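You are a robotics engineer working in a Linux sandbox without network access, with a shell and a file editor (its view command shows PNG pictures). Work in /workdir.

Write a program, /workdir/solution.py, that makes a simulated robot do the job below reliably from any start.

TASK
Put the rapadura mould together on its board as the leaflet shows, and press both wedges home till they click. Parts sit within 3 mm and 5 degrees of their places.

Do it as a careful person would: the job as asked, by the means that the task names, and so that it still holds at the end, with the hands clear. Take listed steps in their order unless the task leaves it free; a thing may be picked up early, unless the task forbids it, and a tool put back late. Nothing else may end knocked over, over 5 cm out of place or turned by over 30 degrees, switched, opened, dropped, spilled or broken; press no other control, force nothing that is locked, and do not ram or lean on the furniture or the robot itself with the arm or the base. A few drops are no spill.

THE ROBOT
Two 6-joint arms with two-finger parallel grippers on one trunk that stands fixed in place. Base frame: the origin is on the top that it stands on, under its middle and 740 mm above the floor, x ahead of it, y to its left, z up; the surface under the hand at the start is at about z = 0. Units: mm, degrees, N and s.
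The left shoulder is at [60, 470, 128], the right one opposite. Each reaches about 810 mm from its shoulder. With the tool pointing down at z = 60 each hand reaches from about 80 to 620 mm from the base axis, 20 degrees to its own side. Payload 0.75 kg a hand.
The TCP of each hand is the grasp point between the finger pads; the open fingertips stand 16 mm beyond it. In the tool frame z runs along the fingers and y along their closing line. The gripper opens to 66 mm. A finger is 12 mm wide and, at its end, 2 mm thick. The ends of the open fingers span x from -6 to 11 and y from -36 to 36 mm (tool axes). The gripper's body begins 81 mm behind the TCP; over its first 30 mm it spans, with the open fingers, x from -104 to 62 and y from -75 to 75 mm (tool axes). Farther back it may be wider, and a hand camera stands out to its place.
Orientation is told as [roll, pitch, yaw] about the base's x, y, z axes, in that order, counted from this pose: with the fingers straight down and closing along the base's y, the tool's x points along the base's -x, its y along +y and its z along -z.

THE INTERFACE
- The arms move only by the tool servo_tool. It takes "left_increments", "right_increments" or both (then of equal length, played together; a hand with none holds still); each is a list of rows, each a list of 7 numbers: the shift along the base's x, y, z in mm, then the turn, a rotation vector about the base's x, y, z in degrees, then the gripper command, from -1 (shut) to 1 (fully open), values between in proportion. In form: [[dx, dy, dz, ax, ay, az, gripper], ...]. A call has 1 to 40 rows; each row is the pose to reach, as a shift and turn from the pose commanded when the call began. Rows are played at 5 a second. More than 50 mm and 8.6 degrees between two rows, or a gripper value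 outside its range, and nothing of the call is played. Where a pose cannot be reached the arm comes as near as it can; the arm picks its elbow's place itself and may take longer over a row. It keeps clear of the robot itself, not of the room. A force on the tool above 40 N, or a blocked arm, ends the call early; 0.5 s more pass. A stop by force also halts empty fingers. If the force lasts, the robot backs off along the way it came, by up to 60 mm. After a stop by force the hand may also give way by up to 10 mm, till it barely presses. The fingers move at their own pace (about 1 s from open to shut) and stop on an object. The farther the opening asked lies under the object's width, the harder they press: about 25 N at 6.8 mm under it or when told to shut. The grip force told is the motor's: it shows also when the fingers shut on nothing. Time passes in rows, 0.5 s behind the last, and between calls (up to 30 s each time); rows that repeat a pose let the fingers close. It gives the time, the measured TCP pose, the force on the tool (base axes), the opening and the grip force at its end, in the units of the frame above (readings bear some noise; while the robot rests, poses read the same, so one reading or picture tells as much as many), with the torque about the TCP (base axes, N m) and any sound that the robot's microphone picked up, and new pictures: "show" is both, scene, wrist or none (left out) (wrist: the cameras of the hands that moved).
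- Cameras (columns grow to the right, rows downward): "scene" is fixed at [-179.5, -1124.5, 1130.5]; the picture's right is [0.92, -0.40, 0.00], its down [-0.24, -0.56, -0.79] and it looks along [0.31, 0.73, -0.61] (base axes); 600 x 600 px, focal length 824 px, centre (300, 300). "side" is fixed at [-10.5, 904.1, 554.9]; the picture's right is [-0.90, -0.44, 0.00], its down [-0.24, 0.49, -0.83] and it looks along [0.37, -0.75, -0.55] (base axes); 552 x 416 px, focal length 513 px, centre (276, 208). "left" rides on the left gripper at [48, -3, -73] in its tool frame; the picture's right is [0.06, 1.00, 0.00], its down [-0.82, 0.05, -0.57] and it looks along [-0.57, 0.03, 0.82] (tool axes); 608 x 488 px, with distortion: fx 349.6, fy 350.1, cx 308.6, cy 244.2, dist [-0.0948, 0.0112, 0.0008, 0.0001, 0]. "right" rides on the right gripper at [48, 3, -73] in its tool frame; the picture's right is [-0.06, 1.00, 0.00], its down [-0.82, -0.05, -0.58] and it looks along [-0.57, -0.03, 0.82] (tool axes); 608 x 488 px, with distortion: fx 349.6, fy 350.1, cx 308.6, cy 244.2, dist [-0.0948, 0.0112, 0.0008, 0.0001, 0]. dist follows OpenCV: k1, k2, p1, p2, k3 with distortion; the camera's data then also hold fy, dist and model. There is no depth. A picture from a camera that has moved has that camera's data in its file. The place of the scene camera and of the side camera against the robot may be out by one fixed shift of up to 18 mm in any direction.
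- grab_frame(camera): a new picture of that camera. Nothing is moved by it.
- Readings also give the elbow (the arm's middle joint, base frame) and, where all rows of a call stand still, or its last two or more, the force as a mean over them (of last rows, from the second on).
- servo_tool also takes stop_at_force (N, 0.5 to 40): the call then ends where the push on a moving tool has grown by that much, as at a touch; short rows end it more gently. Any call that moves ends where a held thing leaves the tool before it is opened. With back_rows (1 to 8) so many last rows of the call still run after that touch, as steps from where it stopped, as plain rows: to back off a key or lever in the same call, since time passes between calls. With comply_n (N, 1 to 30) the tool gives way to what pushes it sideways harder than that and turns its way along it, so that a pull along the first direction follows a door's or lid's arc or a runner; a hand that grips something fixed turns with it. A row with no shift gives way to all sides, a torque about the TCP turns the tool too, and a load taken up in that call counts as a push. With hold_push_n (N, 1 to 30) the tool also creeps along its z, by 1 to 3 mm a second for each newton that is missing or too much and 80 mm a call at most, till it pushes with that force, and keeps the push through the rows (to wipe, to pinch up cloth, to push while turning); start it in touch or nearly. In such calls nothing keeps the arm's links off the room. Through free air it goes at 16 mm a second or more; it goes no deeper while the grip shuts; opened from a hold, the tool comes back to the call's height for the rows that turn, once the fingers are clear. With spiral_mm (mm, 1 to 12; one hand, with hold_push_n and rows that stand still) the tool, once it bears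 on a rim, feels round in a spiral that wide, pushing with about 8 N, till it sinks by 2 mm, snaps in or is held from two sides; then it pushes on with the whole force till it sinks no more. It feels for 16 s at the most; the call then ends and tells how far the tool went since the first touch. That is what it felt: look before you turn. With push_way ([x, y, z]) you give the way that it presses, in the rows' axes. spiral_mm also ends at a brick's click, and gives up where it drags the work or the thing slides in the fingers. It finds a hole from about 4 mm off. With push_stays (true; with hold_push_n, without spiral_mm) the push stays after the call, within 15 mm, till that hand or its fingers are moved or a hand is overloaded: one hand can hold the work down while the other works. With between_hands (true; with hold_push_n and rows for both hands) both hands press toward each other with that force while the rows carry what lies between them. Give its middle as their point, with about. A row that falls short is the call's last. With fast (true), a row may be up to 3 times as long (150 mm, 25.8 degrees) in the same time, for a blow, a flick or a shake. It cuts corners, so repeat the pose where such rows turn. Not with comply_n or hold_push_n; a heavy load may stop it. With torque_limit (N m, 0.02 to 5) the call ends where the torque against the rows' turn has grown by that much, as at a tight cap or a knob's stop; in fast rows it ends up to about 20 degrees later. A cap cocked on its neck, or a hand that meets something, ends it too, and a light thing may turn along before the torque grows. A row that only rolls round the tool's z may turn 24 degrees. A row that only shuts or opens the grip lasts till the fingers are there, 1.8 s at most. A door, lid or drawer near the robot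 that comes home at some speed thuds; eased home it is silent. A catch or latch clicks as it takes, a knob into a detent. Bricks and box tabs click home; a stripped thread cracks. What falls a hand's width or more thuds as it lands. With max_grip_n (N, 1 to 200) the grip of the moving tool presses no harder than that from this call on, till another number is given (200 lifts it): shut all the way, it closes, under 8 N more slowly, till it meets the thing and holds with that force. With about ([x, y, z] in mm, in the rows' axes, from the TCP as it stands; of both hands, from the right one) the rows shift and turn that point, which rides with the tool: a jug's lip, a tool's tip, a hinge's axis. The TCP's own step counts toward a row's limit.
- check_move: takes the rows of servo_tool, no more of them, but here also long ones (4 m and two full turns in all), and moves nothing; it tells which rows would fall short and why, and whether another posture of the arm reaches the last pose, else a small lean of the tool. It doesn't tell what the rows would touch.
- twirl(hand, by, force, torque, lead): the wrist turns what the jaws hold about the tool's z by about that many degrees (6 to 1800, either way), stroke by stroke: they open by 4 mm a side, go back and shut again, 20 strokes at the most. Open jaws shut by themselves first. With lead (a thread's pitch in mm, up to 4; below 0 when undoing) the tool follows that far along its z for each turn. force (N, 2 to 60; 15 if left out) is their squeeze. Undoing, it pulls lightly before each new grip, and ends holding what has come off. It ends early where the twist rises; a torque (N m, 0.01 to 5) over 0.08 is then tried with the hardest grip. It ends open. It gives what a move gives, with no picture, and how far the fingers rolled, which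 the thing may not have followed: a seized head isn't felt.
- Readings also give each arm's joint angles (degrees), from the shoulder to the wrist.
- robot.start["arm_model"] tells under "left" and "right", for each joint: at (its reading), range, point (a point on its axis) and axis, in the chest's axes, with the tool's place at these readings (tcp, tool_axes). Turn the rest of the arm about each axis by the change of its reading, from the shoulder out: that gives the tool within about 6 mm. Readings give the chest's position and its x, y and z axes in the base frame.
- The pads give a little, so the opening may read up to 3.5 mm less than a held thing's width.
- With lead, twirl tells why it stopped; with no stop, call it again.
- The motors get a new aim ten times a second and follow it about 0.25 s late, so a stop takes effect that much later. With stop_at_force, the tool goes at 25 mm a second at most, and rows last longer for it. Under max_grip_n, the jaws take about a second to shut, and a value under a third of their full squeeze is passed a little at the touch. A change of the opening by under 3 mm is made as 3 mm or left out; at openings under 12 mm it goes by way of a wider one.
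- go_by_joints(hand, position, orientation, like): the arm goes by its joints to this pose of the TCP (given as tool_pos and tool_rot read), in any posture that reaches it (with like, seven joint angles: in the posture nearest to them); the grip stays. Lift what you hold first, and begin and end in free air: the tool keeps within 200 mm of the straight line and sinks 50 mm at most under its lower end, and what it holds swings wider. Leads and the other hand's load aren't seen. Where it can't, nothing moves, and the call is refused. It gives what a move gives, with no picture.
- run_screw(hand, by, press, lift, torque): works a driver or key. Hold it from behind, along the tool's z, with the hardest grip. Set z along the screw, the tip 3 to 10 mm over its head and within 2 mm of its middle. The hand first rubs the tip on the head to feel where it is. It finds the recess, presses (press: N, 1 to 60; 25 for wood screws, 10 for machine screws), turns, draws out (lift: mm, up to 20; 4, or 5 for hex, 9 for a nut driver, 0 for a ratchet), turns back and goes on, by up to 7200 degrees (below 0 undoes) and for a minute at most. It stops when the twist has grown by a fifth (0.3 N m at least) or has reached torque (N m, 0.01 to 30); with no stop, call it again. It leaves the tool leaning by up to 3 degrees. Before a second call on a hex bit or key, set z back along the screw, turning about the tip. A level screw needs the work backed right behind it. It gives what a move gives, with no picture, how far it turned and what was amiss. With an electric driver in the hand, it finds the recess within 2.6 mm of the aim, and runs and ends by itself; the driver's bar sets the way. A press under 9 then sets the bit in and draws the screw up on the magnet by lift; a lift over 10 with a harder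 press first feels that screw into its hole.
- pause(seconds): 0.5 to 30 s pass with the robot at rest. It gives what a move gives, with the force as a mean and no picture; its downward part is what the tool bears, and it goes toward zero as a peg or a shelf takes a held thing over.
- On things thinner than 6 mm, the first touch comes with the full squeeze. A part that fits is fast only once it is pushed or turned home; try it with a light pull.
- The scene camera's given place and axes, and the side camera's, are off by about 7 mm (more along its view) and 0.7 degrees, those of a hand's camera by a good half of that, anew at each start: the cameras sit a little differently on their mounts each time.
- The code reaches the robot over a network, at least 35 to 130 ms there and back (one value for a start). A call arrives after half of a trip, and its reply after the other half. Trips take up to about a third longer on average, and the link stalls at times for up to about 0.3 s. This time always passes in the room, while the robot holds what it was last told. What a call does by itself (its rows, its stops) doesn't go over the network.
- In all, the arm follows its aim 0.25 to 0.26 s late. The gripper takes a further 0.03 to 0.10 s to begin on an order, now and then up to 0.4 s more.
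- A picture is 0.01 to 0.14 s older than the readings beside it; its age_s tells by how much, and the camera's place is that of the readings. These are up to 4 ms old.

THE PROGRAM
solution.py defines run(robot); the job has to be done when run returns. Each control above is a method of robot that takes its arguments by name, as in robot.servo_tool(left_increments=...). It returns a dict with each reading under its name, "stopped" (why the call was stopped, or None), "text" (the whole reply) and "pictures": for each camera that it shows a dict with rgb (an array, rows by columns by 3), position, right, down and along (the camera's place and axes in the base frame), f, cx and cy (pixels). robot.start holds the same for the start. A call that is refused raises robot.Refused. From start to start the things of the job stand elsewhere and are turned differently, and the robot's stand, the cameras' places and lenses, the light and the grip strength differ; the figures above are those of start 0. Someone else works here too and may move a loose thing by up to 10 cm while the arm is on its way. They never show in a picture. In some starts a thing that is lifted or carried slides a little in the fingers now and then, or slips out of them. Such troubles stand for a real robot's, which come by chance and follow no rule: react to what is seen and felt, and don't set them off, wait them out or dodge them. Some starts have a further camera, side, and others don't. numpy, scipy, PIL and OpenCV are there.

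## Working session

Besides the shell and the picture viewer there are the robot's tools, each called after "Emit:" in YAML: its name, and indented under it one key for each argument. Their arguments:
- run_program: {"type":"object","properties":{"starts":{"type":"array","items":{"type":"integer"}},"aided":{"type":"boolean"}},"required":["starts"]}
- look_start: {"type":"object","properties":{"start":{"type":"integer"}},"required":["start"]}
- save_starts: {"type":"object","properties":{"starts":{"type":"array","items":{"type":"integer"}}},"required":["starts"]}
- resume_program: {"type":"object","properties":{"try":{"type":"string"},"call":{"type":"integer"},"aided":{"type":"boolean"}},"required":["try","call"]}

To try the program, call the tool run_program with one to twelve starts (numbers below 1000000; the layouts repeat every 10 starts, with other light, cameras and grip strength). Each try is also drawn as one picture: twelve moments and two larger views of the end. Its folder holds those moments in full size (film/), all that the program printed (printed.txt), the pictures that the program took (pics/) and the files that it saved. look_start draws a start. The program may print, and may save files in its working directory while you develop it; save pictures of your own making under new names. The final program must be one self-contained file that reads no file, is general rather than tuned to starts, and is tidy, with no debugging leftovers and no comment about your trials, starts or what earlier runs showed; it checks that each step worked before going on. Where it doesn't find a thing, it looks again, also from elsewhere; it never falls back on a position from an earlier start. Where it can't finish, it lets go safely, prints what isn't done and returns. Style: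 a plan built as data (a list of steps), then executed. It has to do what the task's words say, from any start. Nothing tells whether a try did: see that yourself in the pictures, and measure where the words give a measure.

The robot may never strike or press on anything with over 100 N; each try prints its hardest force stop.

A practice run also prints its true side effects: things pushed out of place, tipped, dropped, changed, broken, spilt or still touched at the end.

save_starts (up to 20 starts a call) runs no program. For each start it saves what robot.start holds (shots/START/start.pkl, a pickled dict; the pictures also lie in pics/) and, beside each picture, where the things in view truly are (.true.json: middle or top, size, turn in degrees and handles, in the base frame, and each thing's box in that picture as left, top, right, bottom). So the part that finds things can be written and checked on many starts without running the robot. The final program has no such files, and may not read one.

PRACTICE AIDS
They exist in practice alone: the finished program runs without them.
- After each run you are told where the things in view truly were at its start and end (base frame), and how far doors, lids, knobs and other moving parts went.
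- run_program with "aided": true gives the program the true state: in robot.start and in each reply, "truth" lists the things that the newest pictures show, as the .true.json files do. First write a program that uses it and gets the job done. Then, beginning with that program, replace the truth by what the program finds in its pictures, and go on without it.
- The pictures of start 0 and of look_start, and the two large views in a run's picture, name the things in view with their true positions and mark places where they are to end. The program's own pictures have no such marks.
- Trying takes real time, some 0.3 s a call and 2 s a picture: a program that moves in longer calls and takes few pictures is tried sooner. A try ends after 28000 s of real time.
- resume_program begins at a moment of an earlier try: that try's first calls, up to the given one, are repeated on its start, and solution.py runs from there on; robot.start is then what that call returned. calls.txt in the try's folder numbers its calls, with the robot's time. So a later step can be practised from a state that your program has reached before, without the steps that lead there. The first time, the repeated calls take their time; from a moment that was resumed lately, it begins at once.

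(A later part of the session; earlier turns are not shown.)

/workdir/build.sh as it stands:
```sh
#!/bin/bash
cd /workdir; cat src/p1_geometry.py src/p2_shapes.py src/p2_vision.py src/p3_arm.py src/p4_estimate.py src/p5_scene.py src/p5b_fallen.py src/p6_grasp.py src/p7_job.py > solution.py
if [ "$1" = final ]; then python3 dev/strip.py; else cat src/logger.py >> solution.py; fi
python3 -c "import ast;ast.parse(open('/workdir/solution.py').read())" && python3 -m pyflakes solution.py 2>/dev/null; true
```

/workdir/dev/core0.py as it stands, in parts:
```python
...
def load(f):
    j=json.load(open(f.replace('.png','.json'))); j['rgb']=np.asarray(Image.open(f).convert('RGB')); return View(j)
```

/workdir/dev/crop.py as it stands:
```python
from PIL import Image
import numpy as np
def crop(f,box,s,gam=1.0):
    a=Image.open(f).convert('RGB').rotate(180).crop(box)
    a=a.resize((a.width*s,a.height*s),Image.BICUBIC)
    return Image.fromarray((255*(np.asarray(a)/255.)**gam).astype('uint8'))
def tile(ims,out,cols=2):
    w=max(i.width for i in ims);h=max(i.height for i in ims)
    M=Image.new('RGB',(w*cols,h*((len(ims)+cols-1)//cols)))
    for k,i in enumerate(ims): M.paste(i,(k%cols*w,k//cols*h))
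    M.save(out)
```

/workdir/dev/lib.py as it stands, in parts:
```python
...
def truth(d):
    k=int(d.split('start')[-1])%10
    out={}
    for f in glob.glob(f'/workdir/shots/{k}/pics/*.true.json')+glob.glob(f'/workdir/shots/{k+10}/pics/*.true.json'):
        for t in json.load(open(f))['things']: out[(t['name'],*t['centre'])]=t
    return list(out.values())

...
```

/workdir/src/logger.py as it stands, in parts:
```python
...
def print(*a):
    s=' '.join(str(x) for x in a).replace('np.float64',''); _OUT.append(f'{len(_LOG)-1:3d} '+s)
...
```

```bash
cd /workdir; cat src/p7_job.py src/logger.py; cat dev/t_fall.py dev/sub.py src/x_drop.py
```

```text
# ---------------------------------------------------------------- handling parts

PARKED = {"left": hand(260, 420, 240), "right": hand(260, -400, 240)}
LIFT, CARRY_HEIGHT, SAFE_HEIGHT = 45, 100, 145


class Hands:
    """Moves the hands about, and takes and releases parts."""

    def __init__(self, scene):
        self.scene, self.left, self.right = scene, scene.arms["left"], scene.arms["right"]

    def park(self, arm):
        if norm(arm.tool[:3, 3] - PARKED[arm.side][:3, 3]) > 30:
            arm.move(arm.raised(arm.tool, SAFE_HEIGHT), PARKED[arm.side], step=42)

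    def travel(self, arm, goal, opening=Arm.FULL_OPENING):
        """Takes the empty hand over all parts to the goal, with the other hand out of the way."""
        self.park(self.left if arm is self.right else self.right)
        arm.ask_opening(opening)
        arm.move(arm.raised(arm.tool, SAFE_HEIGHT), arm.raised(goal, SAFE_HEIGHT), goal, step=42)

    def view(self, arm, goal):
        self.travel(arm, goal)
        self.scene.look(arm)

    def take(self, arm, part, grasp):
        scene = self.scene

        def tool_at(lift):
            return shifted(part.place @ grasp.open_pose, z=lift)

        scene.loose.remove(part)
        self.travel(arm, tool_at(LIFT), grasp.opening)
        for lift in (LIFT, 32, 32, 32):
            arm.settle(tool_at(lift), 1.5)
            scene.look(arm)
            if not scene.confirm(arm, part):
                raise Trouble(f"the {part.shape.name} is not where it was")
            print('   take', lift, difference(tool_at(lift), arm.tool))  # dev
            if norm(difference(tool_at(lift), arm.tool)[:2]) < 2.5:
                break
        arm.move(tool_at(0), step=8, stop_at_force=20)
        arm.settle(tool_at(0), 1.2)
        miss = (inv(arm.tool) @ part.place - inv(grasp.open_pose))[:3, 3]
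        arm.grip(0)
        print('   gripped', arm.opening, miss)  # dev
        if abs(arm.opening - part.shape.size[1]) > 4:
            raise Trouble(f"the fingers did not shut on the {part.shape.name}")
        arm.held = part.shape
        arm.hold = arm.last_seating = shifted(inv(grasp.shut_pose), *miss * (1, 0, 1))
        arm.move(shifted(arm.tool, z=20), step=7)
        self.lift(arm)

    def lift(self, arm):
        """Raises the held part till it clears all others."""
        rise = max(CARRY_HEIGHT - apply(arm.tool @ arm.hold, arm.held.corners)[:, 2].min(), 0)
        arm.move(arm.raised(arm.tool, arm.tool[2, 3] + min(rise, 25)), arm.raised(arm.tool, arm.tool[2, 3] + rise),
                 step=20)

    def carry(self, arm, goal):
        """Brings the held part over the goal, keeping it away from the leaflet behind the board."""
        place = arm.tool @ arm.hold
        back = shifted(place, x=min(self.scene.board[0, 3] + 30 - place[0, 3], 0))
        over = shifted(goal, z=max(CARRY_HEIGHT - goal[2, 3], 0))
        arm.move(back @ inv(arm.hold), over @ inv(arm.hold), step=25)
        self.scene.look(arm)

    def set_down(self, arm, spot):
        self.carry(arm, spot)
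        arm.settle(shifted(spot, z=10) @ inv(arm.hold), 1.5)
        arm.go(shifted(spot, z=-4) @ inv(arm.hold), step=3, touching=True)
        place = arm.tool @ arm.hold
        self.scene.loose.append(Part(arm.held, placed(*place[:2, 3], 0, yaw_of(place))))
        self.let_go(arm)

    def let_go(self, arm):
        arm.relax()
        arm.held = None
        arm.grip(min(arm.opening + 14, arm.FULL_OPENING))
        arm.move(arm.raised(arm.tool, arm.tool[2, 3] + 35), step=10)
        arm.grip(arm.FULL_OPENING)

    def press(self, arm, point, depths):
        """Presses on the point with the shut fingertips, ever deeper, till something clicks."""
        tool = pose(point, arm.tool[:3, :3]) @ pose((-PADS[0], 0, -FINGERTIP))
        arm.grip(0)
        arm.move(arm.raised(tool, tool[2, 3] + 25), step=15)
        arm.settle(shifted(tool, z=8), 1.2)
        clicked = arm.push(lambda depth: shifted(tool, z=-depth), depths)
        arm.move(arm.raised(tool, tool[2, 3] + 20), step=10)
        arm.grip(arm.FULL_OPENING)
        return clicked


class Placing:
    """The held part on its way into a seat."""

    def __init__(self, scene, arm, seat):
        self.scene, self.arm, self.seat = scene, arm, seat
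        costs = [arm.effort(arm.tool, scene.board @ place @ inv(arm.hold)) for place in seat.places]
        self.place = seat.places[np.argmin(costs)]
        if min(costs) == np.inf:
            raise Trouble(f"the {seat.shape.name} cannot be brought to its seat as it is held")

    def goal(self, lift=0, along=0):
        return self.scene.board @ self.place @ placed(along, 0, lift)

    def tool_at(self, lift, along=0):
        return self.goal(lift, along) @ inv(self.arm.hold)

    def offsets(self, along=0):
        """How far each corner of the part's foot is from its place."""
        foot = self.seat.shape.foot
        return apply(inv(self.goal(0, along)) @ self.arm.tool @ self.arm.hold, foot) - foot

    def miss(self, along=0):
        """The sideways error, as a share of what the seat forgives."""
        return norm(self.offsets(along)[:, :2] / self.seat.slack, axis=1).max()

    def off(self):  # dev
        return nudge_of(inv(self.goal()) @ self.arm.tool @ self.arm.hold)  # dev

    def line_up(self, along=0):
        """Brings the part just above the mould, till the picture shows it in line with its seat."""
        for _ in range(5):
            self.arm.settle(self.tool_at(self.seat.entry + 7, along), 1)
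            self.scene.look(self.arm)
            print('   line up', round(self.miss(along), 2), self.off())  # dev
            if self.miss(along) < 1.5:
                return
        if self.miss(along) > 4:
            raise Trouble(f"the {self.seat.shape.name} does not come in line with its seat")

    def ease_in(self):
        """Lowers a slat; where it stands on an edge, lifts it and tries a little further along."""
        arm, gate = self.arm, self.seat.gate
        self.line_up()
        for along in (0, 1, -1, 2, -2, 3, -3):
            for _ in range(4):
                arm.go(self.tool_at(gate + 4.5, along), step=4, touching=True)
                if self.miss(along) < 1:
                    break
            print('   hover', along, self.off(), arm.force)  # dev
            arm.go(self.tool_at(gate - 7.5, along), step=3, touching=True)
            self.scene.look(arm)
            print('   peck ', along, self.off(), arm.force, self.offsets()[:, 2].max().round(1))  # dev
            if self.offsets()[:, 2].max() < gate - 2:
                break
        else:
            raise Trouble(f"the {self.seat.shape.name} does not go into its seat")
        mould = self.scene.mould.moved(self.scene.board)
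        for lift in np.arange(0, gate - 7.5):
            if clearance(apply(self.tool_at(lift), finger_points(arm.opening)), mould) > 1.5:
                arm.go(self.tool_at(lift - 1.5, self.offsets()[:, 0].mean()), step=3, touching=True)
                print('   down', lift, self.off(), arm.force)  # dev
                break

    def drive_in(self):
        """Lowers a wedge along its ramp and presses it. True if it clicks."""
        self.line_up(2.5)
        self.arm.go(self.tool_at(20, 1.5), self.tool_at(5, 0.5), step=4, touching=True)
        return self.arm.push(lambda depth: self.tool_at(-depth), WEDGE_DEPTHS)


# ---------------------------------------------------------------- the job

WEDGE_DEPTHS = (6, 12, 16, 20, 24, 28)
VIEWS = {LONG: ("left", [hand(330, 450, 300, 0, 20), hand(380, 440, 300, -90, 20),
                         hand(380, 560, 300, -90, 20), hand(260, 380, 300, 0, 15)]),
         CROSS: ("right", [hand(330, -220, 280, 90, 15), hand(200, -160, 280, 90, 10),
                           hand(220, -130, 280, 0, 10), hand(380, -170, 250, 0, 10)]),
         WEDGE: ("right", [hand(420, -130, 230), hand(470, -220, 230, 80),
                           hand(400, -60, 190, -30), hand(380, -250, 250, 0, 10)])}


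class Job:
    """The steps of the plan. Each may be called again after it raised Trouble."""

    def __init__(self, robot):
        self.scene = Scene(robot)
        self.hands = Hands(self.scene)
        self.left, self.right = self.hands.left, self.hands.right

    def find_board(self):
        for goal in (hand(360, 300, 230, -90), hand(300, 170, 280), hand(380, 250, 300, -90, 10)):
            self.hands.view(self.left, goal)
            if self.scene.find_board(self.left):
                break
        else:
            raise Trouble("the board is not to be seen")
        for arm, goal in ((self.left, hand(-80, 0, 140)), (self.left, hand(-20, 0, 170, 90)),
                          (self.right, hand(200, 0, 170, 180)), (self.right, hand(150, 20, 170, 0, 15))):
            self.hands.view(arm, self.scene.board @ goal)

    def survey(self, shape):
        """The loose parts of a kind. Where some are missing, looks for them all anew."""
        scene = self.scene
        wanted = sum(seat.shape is shape and seat not in scene.filled for seat in SEATS)
        if len(scene.parts(shape)) != wanted:
            scene.loose = [part for part in scene.loose if part.shape is not shape or scene.on_board(part.middle)]
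            side, goals = VIEWS[shape]
            for goal in goals:
                self.hands.view(scene.arms[side], goal)
                scene.spot(scene.arms[side], shape)
                if len(scene.parts(shape)) >= wanted:
                    break
            print('  found', shape.name, [(*part.middle[:2].round(), round(yaw_of(part.place))) for part in scene.parts(shape)])  # dev
        if not scene.parts(shape):
            raise Trouble(f"no loose {shape.name} is to be seen")
        return [part for part in scene.parts(shape) if scene.on_board(part.middle)] or scene.parts(shape)

    def choose(self, arm, parts, goals, lift=0):
        """The best part and grasp with which the arm can bring it to one of the goals, that goal, and the cost."""
        best = None, None, None, np.inf
        for part in parts:
            obstacles = self.scene.prisms(without=part)
            for grasp in grasps(part.shape):
                if grasp.cost >= best[3]:
                    break
                tool = part.place @ grasp.open_pose
                if not arm.can_use(tool, LIFT):
                    continue
                cost = grasp.cost + crowding(tool, np.vstack([finger_points(grasp.opening), BODY_POINTS]), obstacles)
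                for goal in goals if cost < best[3] else ():
                    there = goal @ grasp.shut_pose
                    total = cost + arm.effort(tool, there) + crowding(there, BODY_POINTS, obstacles)
                    if total < best[3]:
                        total += 10 * crowding(shifted(there, z=lift), finger_points(part.shape.size[1]), obstacles, 1.5)
                    if total < best[3]:
                        best = part, grasp, goal, total
        return best

    def free_spots(self, shape, without=None):
        """Both ways to stand a slat on the table, clear of all else and where its hand takes it easily."""
        obstacles = self.scene.prisms(without)
        ideal = (330, 420) if shape is LONG else (290, -80)

        def cost(spot):
            room = min(prism.distance(Part(shape, spot).spine) for prism in obstacles)
            return norm(spot[:2, 3] - ideal) / 20 + max(40 - room, 0)

        steps = range(-90, 91, 15)
        spot = min((placed(ideal[0] + x, ideal[1] + y, 0, yaw) for x, y, yaw in product(steps, steps, (0, 90))), key=cost)
        return [spot, spot @ placed(yaw=180)]

    def bring_near(self, parts):
        """Has the right hand stand a cross slat where the left one reaches it."""
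        choices = [self.choose(self.right, [part], self.free_spots(CROSS, part)) for part in parts]
        part, grasp, spot, cost = min(choices, key=lambda choice: choice[3])
        if part:
            print('  stage', part.middle, spot[:3, 3], yaw_of(spot), nudge_of(grasp.open_pose @ DOWN), cost)  # dev
            self.hands.take(self.right, part, grasp)
            self.hands.set_down(self.right, spot)

    def fetch(self, arm, seat):
        goals = [self.scene.board @ place for place in seat.places]
        part, grasp, _, cost = self.choose(arm, self.survey(seat.shape), goals, max(seat.gate - 4, 0))
        if seat.shape is CROSS and cost > 11:
            self.bring_near(self.survey(CROSS))
            part, grasp, _, cost = self.choose(arm, self.survey(CROSS), goals, max(seat.gate - 4, 0))
        if not part:
            raise Trouble(f"no {seat.shape.name} can be reached")
        print('  chose', part.middle, nudge_of(grasp.open_pose @ DOWN), round(cost, 1))  # dev
        self.hands.take(arm, part, grasp)

    def inspect(self, arm, seat):
        """The part that lies in or on the seat, and how far its highest end is above its place."""
        scene = self.scene
        goal = scene.board @ seat.place
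        across = {LONG: 180, CROSS: 90, WEDGE: -110}[seat.shape]
        for bearing, distance in ((across, 190), (across + 35, 210), (across - 35, 230)):
            self.hands.travel(arm, arm.facing(apply(goal, seat.shape.middle), bearing, distance))
            scene.look(arm)
            place = scene.in_seat(arm, seat)
            if place is not None:
                print('   misfit', nudge_of(inv(goal) @ place))  # dev
                return Part(seat.shape, place), (apply(inv(goal) @ place, seat.shape.foot) - seat.shape.foot)[:, 2].max()
        raise Trouble(f"the {seat.shape.name} is not to be seen in its seat")

    def bring(self, arm, seat):
        """Has a part for the seat in the hand, over that seat."""
        if not arm.held:
            self.fetch(arm, seat)
        placing = Placing(self.scene, arm, seat)
        self.hands.carry(arm, placing.goal(seat.entry + 30))
        return placing

    def seat_slat(self, seat):
        arm = self.left
        self.bring(arm, seat).ease_in()
        self.hands.let_go(arm)
        part, height = self.inspect(arm, seat)
        if 2.5 < height < seat.gate - 2:
            self.hands.press(arm, apply(self.scene.board @ seat.place, (0, 0, seat.shape.high[2])), (0, 10))
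            part, height = self.inspect(arm, seat)
        if height > 3:
            self.scene.loose.append(part)
            raise Trouble(f"the {seat.shape.name} stands {height:.0f} mm too high")
        self.scene.add(seat)

    def seat_wedge(self, seat):
        arm = self.right
        clicked = self.bring(arm, seat).drive_in()
        self.hands.let_go(arm)
        part, height = self.inspect(arm, seat)
        if not clicked and not self.hands.press(arm, apply(part.place, (9, 0, WEDGE.high[2])), WEDGE_DEPTHS):
            self.scene.loose.append(part)
            raise Trouble("the wedge does not click")
        self.scene.add(seat)

    def clear_hands(self):
        for arm in (self.left, self.right):
            self.hands.park(arm)

    def recover(self):
        """Gets both hands clear of whatever they touch."""
        for arm in (self.left, self.right):
            if arm.held:
                self.hands.lift(arm)
            elif arm.tool[2, 3] < SAFE_HEIGHT - 10:
                self.hands.let_go(arm)
        for arm in (self.left, self.right):
            if arm.lost:
                lost, arm.lost = arm.lost, None
                print('  LOST', lost.shape.name, lost.middle, yaw_of(lost.place))  # dev
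                point = lost.middle * (1, 1, 0) + (0, 0, 30)
                for bearing in (0, 90, 180, 270, 45, 225):
                    for looker in (arm, self.left, self.right):
                        goal = looker.facing(point, bearing, 300)
                        if goal is not None:
                            self.hands.view(looker, goal)
                            print('  VIEW', looker.side, looker.camera[:3].round(4).tolist())  # dev
                            break


SLAT_SEATS = ([Seat(LONG, placed(0, y, GROOVE_FLOOR), 5, 5, (0.7, 1.0)) for y in GROOVES]
              + [Seat(CROSS, placed(x, 0, BOARD_TOP, 90), 36, 17.5, (0.6, 1.2)) for x in (-35, 35, 105, -105)])
WEDGE_SEATS = [Seat(WEDGE, placed(111.5, y, BOARD_TOP), 36, 0, (1.0, 1.2)) for y in (-33, 33)]
SEATS = SLAT_SEATS + WEDGE_SEATS

PLAN = [("find the board", Job.find_board),
        ("find the wedges", Job.survey, WEDGE),
        *((f"seat a {seat.shape.name}", Job.seat_slat, seat) for seat in SLAT_SEATS),
        *(("press a wedge home", Job.seat_wedge, seat) for seat in WEDGE_SEATS),
        ("clear the hands", Job.clear_hands)]
ATTEMPTS = 3


def run(robot):
    job = Job(robot)
    for index, (name, step, *arguments) in enumerate(PLAN):
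        print(name)  # dev
        for _ in range(ATTEMPTS):
            try:
                step(job, *arguments)
                break
            except (Trouble, robot.Refused) as trouble:
                print(f"{name}: TROUBLE {trouble}")
                job.recover()
        else:
            print("Not done:", "; ".join(name for name, *_ in PLAN[index:]))
            return
    print("The mould is together, and both wedges have clicked.")




import pickle as _pickle, traceback as _tb, builtins as _bi
_FITS=[]; _OUT=[]; _LOG=[]
def print(*a):
    s=' '.join(str(x) for x in a).replace('np.float64',''); _OUT.append(f'{len(_LOG)-1:3d} '+s)
class _Logged:
    def __init__(s, robot):
        s._r=robot; s.start=robot.start; s.Refused=robot.Refused; _LOG.append(('start',{},s._strip(robot.start)))
    def _strip(s,o):
        o=dict(o); o['pictures']={k:{a:b for a,b in p.items() if a!='rgb'} for k,p in (o.get('pictures') or {}).items()}; return o
    def __getattr__(s,name):
        def call(**kw):
            o=getattr(s._r,name)(**kw); _LOG.append((name,kw,s._strip(o))); return o
        return call
_init=View.__init__
def _new_init(self,picture):
    _init(self,picture); self.call=len(_LOG)-1; self.pos=picture['position']
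View.__init__=_new_init
_fit=fit_shape
def fit_shape(shape,spread,*sights):
    f=_fit(shape,spread,*sights)
    for view,guess,blockers in sights:
        T=guess@nudge(f.change); P,_=view.edge_points(shape,T,blockers)
        _FITS.append(dict(call=view.call,pos=view.pos,name=getattr(shape,'name','fingers'),guess=guess,place=T,score=float(f.score),count=f.count,change=f.change,sd=np.sqrt(np.diag(f.spread)),px=view.project(apply(T,P)).astype(np.float16)))
    return f
_run=run
def run(robot):
    np.set_printoptions(suppress=True,linewidth=200,precision=1)
    r=_Logged(robot)
    try: _run(r)
    except Exception: print(_tb.format_exc()[-900:])
    finally:
        _pickle.dump(_LOG,open('log.pkl','wb')); _pickle.dump(_FITS,open('fits.pkl','wb')); open('out.txt','w').write('\n'.join(_OUT)+'\n')
        _bi.print('\n'.join(_OUT[-2:])[-400:])
from lib import *
sys.path.insert(0,'/tmp'); import sol_t as S, cv2
from multiprocessing import Pool
cv2.setNumThreads(1)
D=pickle.load(open('/tmp/drops.pkl','rb')); SH={s.name:s for s in (S.LONG,S.CROSS,S.WEDGE)}
def setup(s):
    views=[]
    for w in s['views']:
        v=S.View(w['picture']); v.camera=w['camera']; side=1 if w['side']=='right' else -1
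        mount=MOUNT[w['side']]
        for o in S.finger_outlines(w['opening']): v.cover(S.apply(np.linalg.inv(mount),o),14)
        views.append(v)
    b=max(s['views'],key=lambda w:w['score'])['board']; b=S.placed(*b[:2,3],0,S.yaw_of(b))
    seated=[p for seat in S.SEATS[:min(s['nseat'],3)] for p in seat.shape.moved(b@seat.place)] if s['run'][-2:] not in('55','53') else []
    return views,S.BOARD.moved(b),seated
class R: start=pickle.load(open('/workdir/shots/0/start.pkl','rb'))
MOUNT={k:a.mount for k,a in S.Scene(R).arms.items()}
def one(i):
    s=D[i]; shape=SH[s['name']]; views,board,seated=setup(s); t0=time.time()
    vol=S.Volume(views,{'long slat':'light brown','cross slat':'light yellow','wedge':'red'}[shape.name],s['lost']); vol.explain(seated if shape is S.LONG else [])
    found=[]; txt=[]
    for n in range(4):
        g=vol.best_places(shape,1 if shape is S.WEDGE else .1,3)
        if not g: break
        place,fit=S.fit_anyhow(views,shape,g,board+seated+[p for f in found if f[1]>.5 for p in shape.moved(f[0])])
        m=S.apply(place,shape.middle); tr=[t for t in s['truth'].values() if t['name']==shape.name]; t=min(tr,key=lambda t:np.linalg.norm(t['centre']-m))
        tilt=np.degrees(np.arccos(place[2,2]))
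        txt.append(f"{fit.score:.2f}/{fit.count} e{np.linalg.norm(t['centre']-m):.0f} t{tilt:.0f}/{t['tilt']} d{np.linalg.norm(m[:2]-s['lost'][:2]):.0f}")
        found.append((place,fit.score)); vol.explain(shape.moved(place if fit.score>.5 else g[0]))
    near=sorted(round(np.linalg.norm(np.subtract(t['centre'][:2],s['lost'][:2]))) for t in s['truth'].values() if t['name']==shape.name)
    return f"{i} {shape.name[0]} {time.time()-t0:.0f}s {[n for n in near if n<200]} "+' | '.join(txt),found
if __name__=='__main__':
    idx=list(map(int,sys.argv[1:])) or [i for i in range(len(D)) if len(D[i]['views'])>2]
    out={}
    with Pool(2) as p:
        for i,(t,f) in zip(idx,p.imap(one,idx)): print(t,flush=True); out[i]=f
    pickle.dump(out,open('/tmp/found.pkl','wb'))
def sub(f,a,b):
    f='/workdir/src/'+f+'.py'; s=open(f).read(); assert s.count(a)==1,(f,s.count(a),a); open(f,'w').write(s.replace(a,b))
def cut(f,a,b,new):
    """replace from marker a up to (not including) marker b"""
    f='/workdir/src/'+f+'.py'; s=open(f).read(); assert s.count(a)==1,(f,s.count(a),a); i=s.index(a); j=s.index(b,i+1) if b else len(s); open(f,'w').write(s[:i]+new+s[j:])

def run(robot):
    rng=np.random.default_rng(int(abs(robot.start['pictures']['left']['rgb'].astype(int).sum())))
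    job=Job(robot); sc=job.scene; job.find_board(); job.survey(WEDGE); job.survey(LONG); job.survey(CROSS)
    job.survey=lambda shape: sc.parts(shape)
    layout=int(round(sc.parts(WEDGE)[0].middle[1]))
    nseat=int(rng.choice([0,1,2,2,3,3,4,5,5,7])); print('NSEAT',nseat)
    done={LONG:0,CROSS:0,WEDGE:0}
    for i,seat in enumerate(SEATS):
        arm=job.right if seat.shape is WEDGE else job.left
        try:
            if i<nseat: job.seat_slat(seat); continue
            done[seat.shape]+=1
            if done[seat.shape]>2+(seat.shape is CROSS and nseat==3): continue
            job.fetch(arm,seat); p=Placing(sc,arm,seat)
            if rng.random()<.5 and done[seat.shape]==1:
                job.hands.carry(arm,p.goal(seat.entry+30)); arm.go(p.tool_at(seat.entry+rng.uniform(5,35))); path=[arm.tool,shifted(arm.tool,*rng.normal(size=2)*2,-5)]
            else:
                path=between(arm.tool,p.tool_at(CARRY_HEIGHT-30),12,3); k=rng.integers(1,len(path)-2); arm.go(path[k]); path=path[k:k+3]
            arm.lost=Part(arm.held,arm.tool@arm.hold); arm.held=None; arm.ask_opening(40); arm.follow(path)
            job.recover()
        except Trouble as t:
            print('TROUBLE',t); job.recover()
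            if arm.held: arm.lost=Part(arm.held,arm.tool@arm.hold); arm.held=None; arm.grip(40); job.recover()
```

```bash
cd /workdir; ./build.sh final; cp solution.py /tmp/sol_t.py; ./build.sh; ls /tmp/drops.pkl; cd dev; time python3 t_fall.py
```

```text
/tmp/drops.pkl
0 c 4s [24] 0.65/467 e4 t11/0 d23
1 l 8s [17, 65, 130] 0.84/1057 e4 t90/90 d17
3 l 3s [1, 66] 
4 l 8s [29, 67, 125] 0.80/1129 e1 t90/90 d30
5 c 12s [41, 107, 129, 182] 0.84/596 e2 t118/118 d41 | 0.76/311 e2 t1/0 d181 | 0.77/323 e2 t0/0 d128 | 0.76/339 e2 t0/0 d109
6 w 6s [2] 0.82/276 e2 t1/0 d1 | 0.70/119 e1 t0/0 d236
7 w 6s [51, 178] 0.92/202 e1 t90/90 d52 | 0.57/57 e6 t47/0 d179
8 l 7s [34, 115, 166] 0.82/972 e6 t91/92 d33
9 l 12s [97, 101, 152] 0.78/937 e5 t107/107 d97 | 0.87/594 e6 t112/112 d101
10 c 5s [4] 0.91/688 e5 t0/0 d3
11 c 9s [2, 132] 0.85/693 e4 t0/0 d3 | 0.72/389 e5 t1/0 d136
12 w 7s [26, 90] 0.85/202 e4 t90/90 d28 | 0.65/240 e5 t1/2 d88
13 w 7s [55, 101] 0.76/210 e4 t79/80 d51 | 0.79/167 e4 t91/90 d97
14 l 3s [0, 66, 133] 
15 c 7s [91, 175] 0.76/384 e1 t1/0 d175 | 0.72/423 e1 t142/142 d91
16 w 7s [39, 60] 0.64/248 e2 t1/0 d62 | 0.74/206 e1 t91/90 d40
17 c 6s [3] 0.81/752 e4 t6/5 d3
18 c 9s [46, 85] 0.86/668 e4 t90/90 d49 | 0.80/553 e4 t4/4 d81
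19 w 7s [28, 101] 0.75/224 e5 t0/0 d97 | 0.84/192 e5 t90/90 d24
20 w 7s [25, 38] 0.41/236 e20 t20/81 d53 | 0.54/176 e4 t90/90 d28
21 l 7s [2, 116, 164] 0.77/886 e3 t0/0 d117
22 c 14s [2, 51, 53, 129] 0.61/389 e3 t26/0 d126 | 0.77/624 e2 t0/0 d53 | 0.77/547 e1 t0/0 d51 | 0.82/548 e1 t0/0 d1
23 c 13s [4, 56, 107, 184] 0.41/339 e8 t50/0 d192 | 0.66/457 e1 t1/0 d107 | 0.77/629 e1 t9/10 d3 | 0.72/543 e1 t0/0 d56
24 w 5s [58, 164] 0.71/217 e1 t127/127 d58 | 0.73/136 e2 t2/2 d166
25 w 7s [119, 153] 0.91/161 e2 t119/119 d155 | 0.64/209 e5 t117/127 d118
26 l 3s [6, 73, 138] 
27 c 14s [13, 91, 119] 0.86/792 e3 t72/72 d13 | 0.47/127 e38 t35/0 d247 | 0.76/457 e3 t0/0 d121 | 0.82/489 e3 t0/0 d89
28 c 14s [7, 40, 142, 177] 0.79/808 e3 t86/86 d3 | 0.44/197 e33 t31/0 d199 | 0.85/560 e3 t98/97 d42 | 0.77/500 e3 t1/0 d145
29 w 4s [39] 0.81/211 e4 t53/53 d37
30 w 8s [32, 174] 0.70/235 e4 t78/79 d30 | 0.42/47 e25 t134/53 d175 | 0.75/41 e26 t80/53 d192
31 l 3s [6] 
32 l 8s [28, 137] 0.85/1284 e9 t43/43 d31
33 c 7s [18] 0.88/1032 e8 t89/89 d20
34 c 14s [8, 102, 198] 0.87/674 e8 t89/89 d106 | 0.87/1111 e7 t90/90 d12 | 0.63/129 e43 t54/0 d236
35 w 7s [63, 66] 0.77/208 e7 t90/90 d59 | 0.68/228 e7 t1/0 d65
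36 w 7s [59, 95] 0.68/213 e8 t90/90 d59 | 0.60/235 e5 t90/90 d89
37 c 7s [3] 0.88/821 e2 t0/0 d4
38 c 9s [31, 148, 196] 0.82/777 e1 t90/90 d30 | 0.49/290 e3 t28/0 d147
39 c 12s [62, 127, 187] 0.78/647 e2 t90/90 d62 | 0.81/481 e1 t91/90 d125 | 0.58/206 e19 t59/0 d201
40 w 3s [2] 0.83/220 e1 t1/0 d1
41 w 6s [73, 159] 0.85/208 e1 t78/79 d74 | 0.86/109 e1 t0/0 d159
real	2m36.093s
user	5m4.954s
sys	0m3.430s
```

```bash
cd /workdir; python3 - <<'E'
import pickle,json,numpy as np
np.set_printoptions(suppress=True,linewidth=200,precision=2)
s=pickle.load(open('shots/0/start.pkl','rb'))
for k in ('left','right'):
    m=s['arm_model'][k]
    print(k,[(key,np.round(m[key],2).tolist()) for key in ('at','range','point','axis','tcp')])
import glob
t=json.load(open(sorted(glob.glob('shots/0/pics/*scene.true.json'))[0]))
t=t if isinstance(t,list) else t.get('things',t)
for x in t: print({k:v for k,v in x.items() if k not in('box',)})
E
cat dev/lib.py | head -60; cat dev/t_choose.py; cat dev/strip.py
```

```text
left [('at', [27.08, -3.87, 0.0, 86.68, -0.06, 97.86, 26.93]), ('range', [[-175.0, 175.0], [-104.0, 70.0], [0.0, 0.0], [2.0, 178.0], [-175.0, 175.0], [-105.0, 126.0], [-175.0, 175.0]]), ('point', [[60.0, 470.0, -48.0], [60.0, 470.0, 0.0], [60.0, 470.0, 0.0], [94.9, 452.2, 303.4], [271.5, 361.8, 328.4], [359.9, 316.7, 340.9], [358.8, 317.3, 236.2]]), ('axis', [[0.0, 0.0, -1.0], [0.46, 0.89, 0.0], [0.0, 0.0, 0.0], [0.46, 0.89, 0.0], [-0.88, 0.45, -0.13], [0.46, 0.89, 0.0], [0.01, -0.01, 1.0]]), ('tcp', [358.0, 317.9, 141.2])]
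right [('at', [53.41, 25.65, 0.0, 52.97, 0.05, 102.21, 53.36]), ('range', [[-175.0, 175.0], [-104.0, 70.0], [0.0, 0.0], [2.0, 178.0], [-175.0, 175.0], [-105.0, 126.0], [-175.0, 175.0]]), ('point', [[60.0, -470.0, -48.0], [60.0, -470.0, 0.0], [60.0, -470.0, 0.0], [169.4, -322.6, 244.7], [286.3, -165.2, 284.1], [344.7, -86.5, 303.9], [343.7, -87.6, 199.1]]), ('axis', [[0.0, 0.0, 1.0], [-0.8, 0.6, 0.0], [0.0, 0.0, 0.0], [-0.8, 0.6, 0.0], [0.58, 0.79, 0.2], [-0.8, 0.6, 0.0], [-0.01, -0.01, -1.0]]), ('tcp', [342.9, -88.7, 104.1])]
{'name': 'long slat', 'centre': [391.0, 372.0, 21.0], 'size': [280.0, 12.0, 41.0], 'yaw': -13.0, 'tilt': 0, 'foot_top_z': [0.0, 41.0]}
{'name': 'long slat', 'centre': [352.0, 455.0, 21.0], 'size': [280.0, 12.0, 41.0], 'yaw': -6.0, 'tilt': 0, 'foot_top_z': [0.0, 41.0]}
{'name': 'long slat', 'centre': [444.0, 538.0, 21.0], 'size': [280.0, 12.0, 41.0], 'yaw': 13.0, 'tilt': 0, 'foot_top_z': [0.0, 41.0]}
{'name': 'cross slat', 'centre': [191.0, -52.0, 18.0], 'size': [184.0, 12.0, 36.0], 'yaw': -72.0, 'tilt': 0, 'foot_top_z': [0.0, 36.0]}
{'name': 'cross slat', 'centre': [281.0, -154.0, 18.0], 'size': [184.0, 12.0, 36.0], 'yaw': -94.0, 'tilt': 0, 'foot_top_z': [0.0, 36.0]}
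{'name': 'cross slat', 'centre': [357.0, -166.0, 18.0], 'size': [184.0, 12.0, 36.0], 'yaw': -92.0, 'tilt': 0, 'foot_top_z': [0.0, 36.0]}
{'name': 'cross slat', 'centre': [409.0, -197.0, 18.0], 'size': [184.0, 12.0, 36.0], 'yaw': -102.0, 'tilt': 0, 'foot_top_z': [0.0, 36.0]}
{'name': 'wedge', 'centre': [493.0, -91.0, 37.0], 'size': [21.0, 30.0, 62.0], 'yaw': -86.0, 'tilt': 2, 'foot_top_z': [6.0, 68.0]}
{'name': 'wedge', 'centre': [497.0, -145.0, 37.0], 'size': [21.0, 30.0, 62.0], 'yaw': -86.0, 'tilt': 2, 'foot_top_z': [6.0, 68.0]}
{'name': 'wedge holder', 'centre': [495.0, -112.0, 11.0], 'size': [110.0, 44.0, 22.0], 'yaw': -86.0, 'tilt': 0, 'foot_top_z': [0.0, 22.0]}
{'name': 'leaflet', 'centre': [687.0, 148.0, 133.0], 'size': [420.0, 193.0, 265.0], 'yaw': -86.0, 'tilt': 0, 'foot_top_z': [0.0, 265.0]}
import sys,pickle,json,glob,os,time
import numpy as np
from PIL import Image
sys.path.insert(0,'/workdir/dev')
from crop import tile
np.set_printoptions(suppress=True,linewidth=220,precision=2)
def src(*names):
    return ''.join(open(f'/workdir/src/{n}.py').read() for n in names)
def load_log(d):
    log=pickle.load(open(d+'/log.pkl','rb'))
    files={c:sorted(glob.glob(f'{d}/pics/*_{c}.png'),key=lambda f:int(f.split('/')[-1].split('_')[0])) for c in ('left','right','scene','side')}
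    for k,(name,kw,o) in enumerate(log):
        for cam,p in o['pictures'].items():
            if not files[cam]: continue
            f=files[cam].pop(0); p['file']=f; p['rgb']=np.asarray(Image.open(f).convert('RGB'))
            assert np.allclose(json.load(open(f.replace('.png','.json')))['position'],p['position']),f
    return log
SURVEY=sorted(glob.glob('/workdir/runs/00[67]_start*'),key=lambda d:int(d.split('start')[-1]))
def truth(d):
    k=int(d.split('start')[-1])%10
    out={}
    for f in glob.glob(f'/workdir/shots/{k}/pics/*.true.json')+glob.glob(f'/workdir/shots/{k+10}/pics/*.true.json'):
        for t in json.load(open(f))['things']: out[(t['name'],*t['centre'])]=t
    return list(out.values())

def draw(view,items,scale=1.,gam=.7,text='',mask=True):
    import cv2
    im=(255*(view.rgb/255.)**gam).astype(np.uint8)
    if mask: im[cv2.morphologyEx(view.clear,cv2.MORPH_GRADIENT,np.ones((2,2),np.uint8))>0]=(255,0,255)
    im=cv2.resize(im,None,fx=scale,fy=scale,interpolation=cv2.INTER_CUBIC)
    for k,(shape,T) in enumerate(items):
        P,_=view.edge_points(shape,T,items[:k]+items[k+1:],gap=5)
        for u in view.project(P@T[:3,:3].T+T[:3,3]): cv2.circle(im,tuple(np.round(((u+.5)*scale-.5)*16).astype(int).tolist()),10,(0,255,255),-1,cv2.LINE_AA,4)
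    im=np.ascontiguousarray(im[::-1,::-1]); cv2.putText(im,text,(4,14),0,.45,(255,255,0),1,cv2.LINE_AA)
    return Image.fromarray(im)
import time,pickle,sys
sys.path.insert(0,'/workdir'); sys.path.insert(0,'/workdir/dev')
from lib import *
import solution as S
class R: start=pickle.load(open('/workdir/shots/0/start.pkl','rb'))
for k in range(10):
    j=S.Job(R); sc=j.scene
    T=truth(f'start{k}')
    if k==0: print(T[0])
    seen=set()
    sc.estimate.suppose_board(S.placed(370 if [t for t in T if t['name']=='leaflet'][0]['centre'][0]>660 else 320,150,0,-90)); sc.board_found=True
    T=[t for i,t in enumerate(T) if not any(u['name']==t['name'] and np.hypot(*np.subtract(u['centre'][:2],t['centre'][:2]))<5 for u in T[:i])]
    for t in T:
        sh={'cross slat':S.CROSS,'wedge':S.WEDGE,'long slat':S.LONG}.get(t['name'])
        if sh: sc.loose.append(S.Part(sh,S.placed(*t['centre'][:2],6 if sh is S.WEDGE else 0,t['yaw'])@S.placed(-sh.middle[0])))
    print('layout',k,sc.board[:2,3],[len(sc.parts(s)) for s in (S.LONG,S.CROSS,S.WEDGE)])
    for seat in S.SEATS:
        arm=j.right if seat.shape is S.WEDGE else j.left
        goals=[sc.board@p for p in seat.places]; t0=time.time()
        part,grasp,_,cost=j.choose(arm,sc.parts(seat.shape),goals,max(seat.gate-4,0)); txt=''
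        if seat.shape is S.CROSS and cost>11:
            p,g,spot,c=min([j.choose(j.right,[p],j.free_spots(S.CROSS,p)) for p in sc.parts(S.CROSS)],key=lambda c:c[3])
            txt=f'[was {cost:.1f}; stage {p.middle[:2].round()} -> {spot[:2,3]} {S.yaw_of(spot):.0f} cost {c:.1f}]'; p.place=spot
            part,grasp,_,cost=j.choose(arm,sc.parts(seat.shape),goals,max(seat.gate-4,0))
        if part is None: print('   NONE',seat.shape.name); continue
        if seat.shape is not S.LONG or cost>2: print('   ',seat.shape.name,part.middle[:2].round(),S.nudge_of(grasp.open_pose@S.DOWN).round(),round(cost,1),txt,round(time.time()-t0,1))
        sc.loose.remove(part); sc.add(seat)
import re
s=''.join(l for l in open('/workdir/solution.py') if not l.rstrip().endswith('# dev'))
s=s.replace('TROUBLE ','')
s=re.sub(r'\n\n\n(    \S)',r'\n\n\1',s).rstrip()+'\n'
open('/workdir/solution.py','w').write(s)
```

View /workdir/start0/pics/000_scene.png

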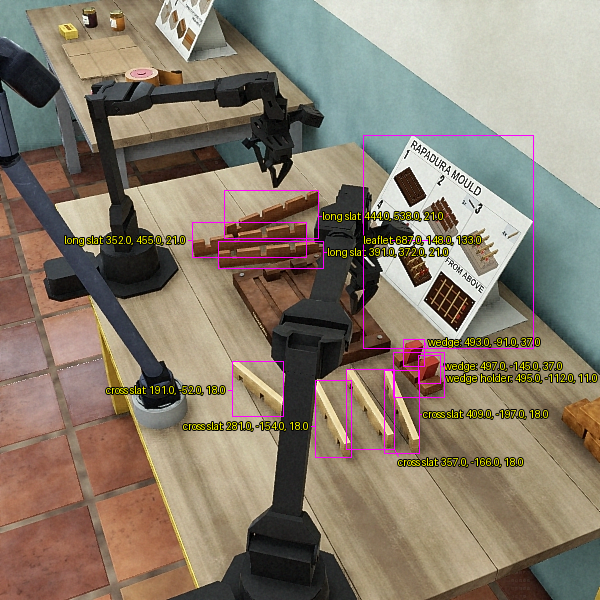

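```bash
cd /workdir/dev; python3 - <<'E'
from lib import *
for k in range(10):
    T=truth(f'start{k}')
    l=[t for t in T if t['name']=='leaflet'][0]; print(k,l['centre'],l['size'],l['yaw'],[ (t['centre'],t['yaw']) for t in T if t['name']=='wedge holder'][:1], sorted({t['name'] for t in T}-{'leaflet','wedge','wedge holder','long slat','cross slat'}))
E
```

```text
0 [687.0, 148.0, 133.0] [420.0, 193.0, 265.0] -86.0 [([495.0, -112.0, 11.0], -86.0)] []
1 [665.0, 135.0, 133.0] [420.0, 193.0, 265.0] -87.0 [([512.0, -165.0, 11.0], -61.0)] []
2 [620.0, 141.0, 133.0] [420.0, 193.0, 265.0] -93.0 [([505.0, -153.0, 11.0], -94.0)] []
3 [694.0, 76.0, 133.0] [420.0, 193.0, 265.0] -95.0 [([517.0, -58.0, 11.0], -99.0)] []
4 [638.0, 197.0, 133.0] [420.0, 193.0, 265.0] -93.0 [([465.0, -28.0, 11.0], -108.0)] []
5 [657.0, 151.0, 133.0] [420.0, 193.0, 265.0] -92.0 [([462.0, -113.0, 11.0], -92.0)] []
6 [637.0, 172.0, 133.0] [420.0, 193.0, 265.0] -94.0 [([543.0, -122.0, 11.0], -126.0)] []
7 [618.0, 242.0, 133.0] [420.0, 193.0, 265.0] -94.0 [([481.0, -73.0, 11.0], -109.0)] ['rapadura block']
8 [622.0, 192.0, 133.0] [420.0, 193.0, 265.0] -91.0 [([523.0, -118.0, 11.0], -91.0)] []
9 [626.0, 218.0, 133.0] [420.0, 193.0, 265.0] -85.0 [] ['rapadura block']
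```

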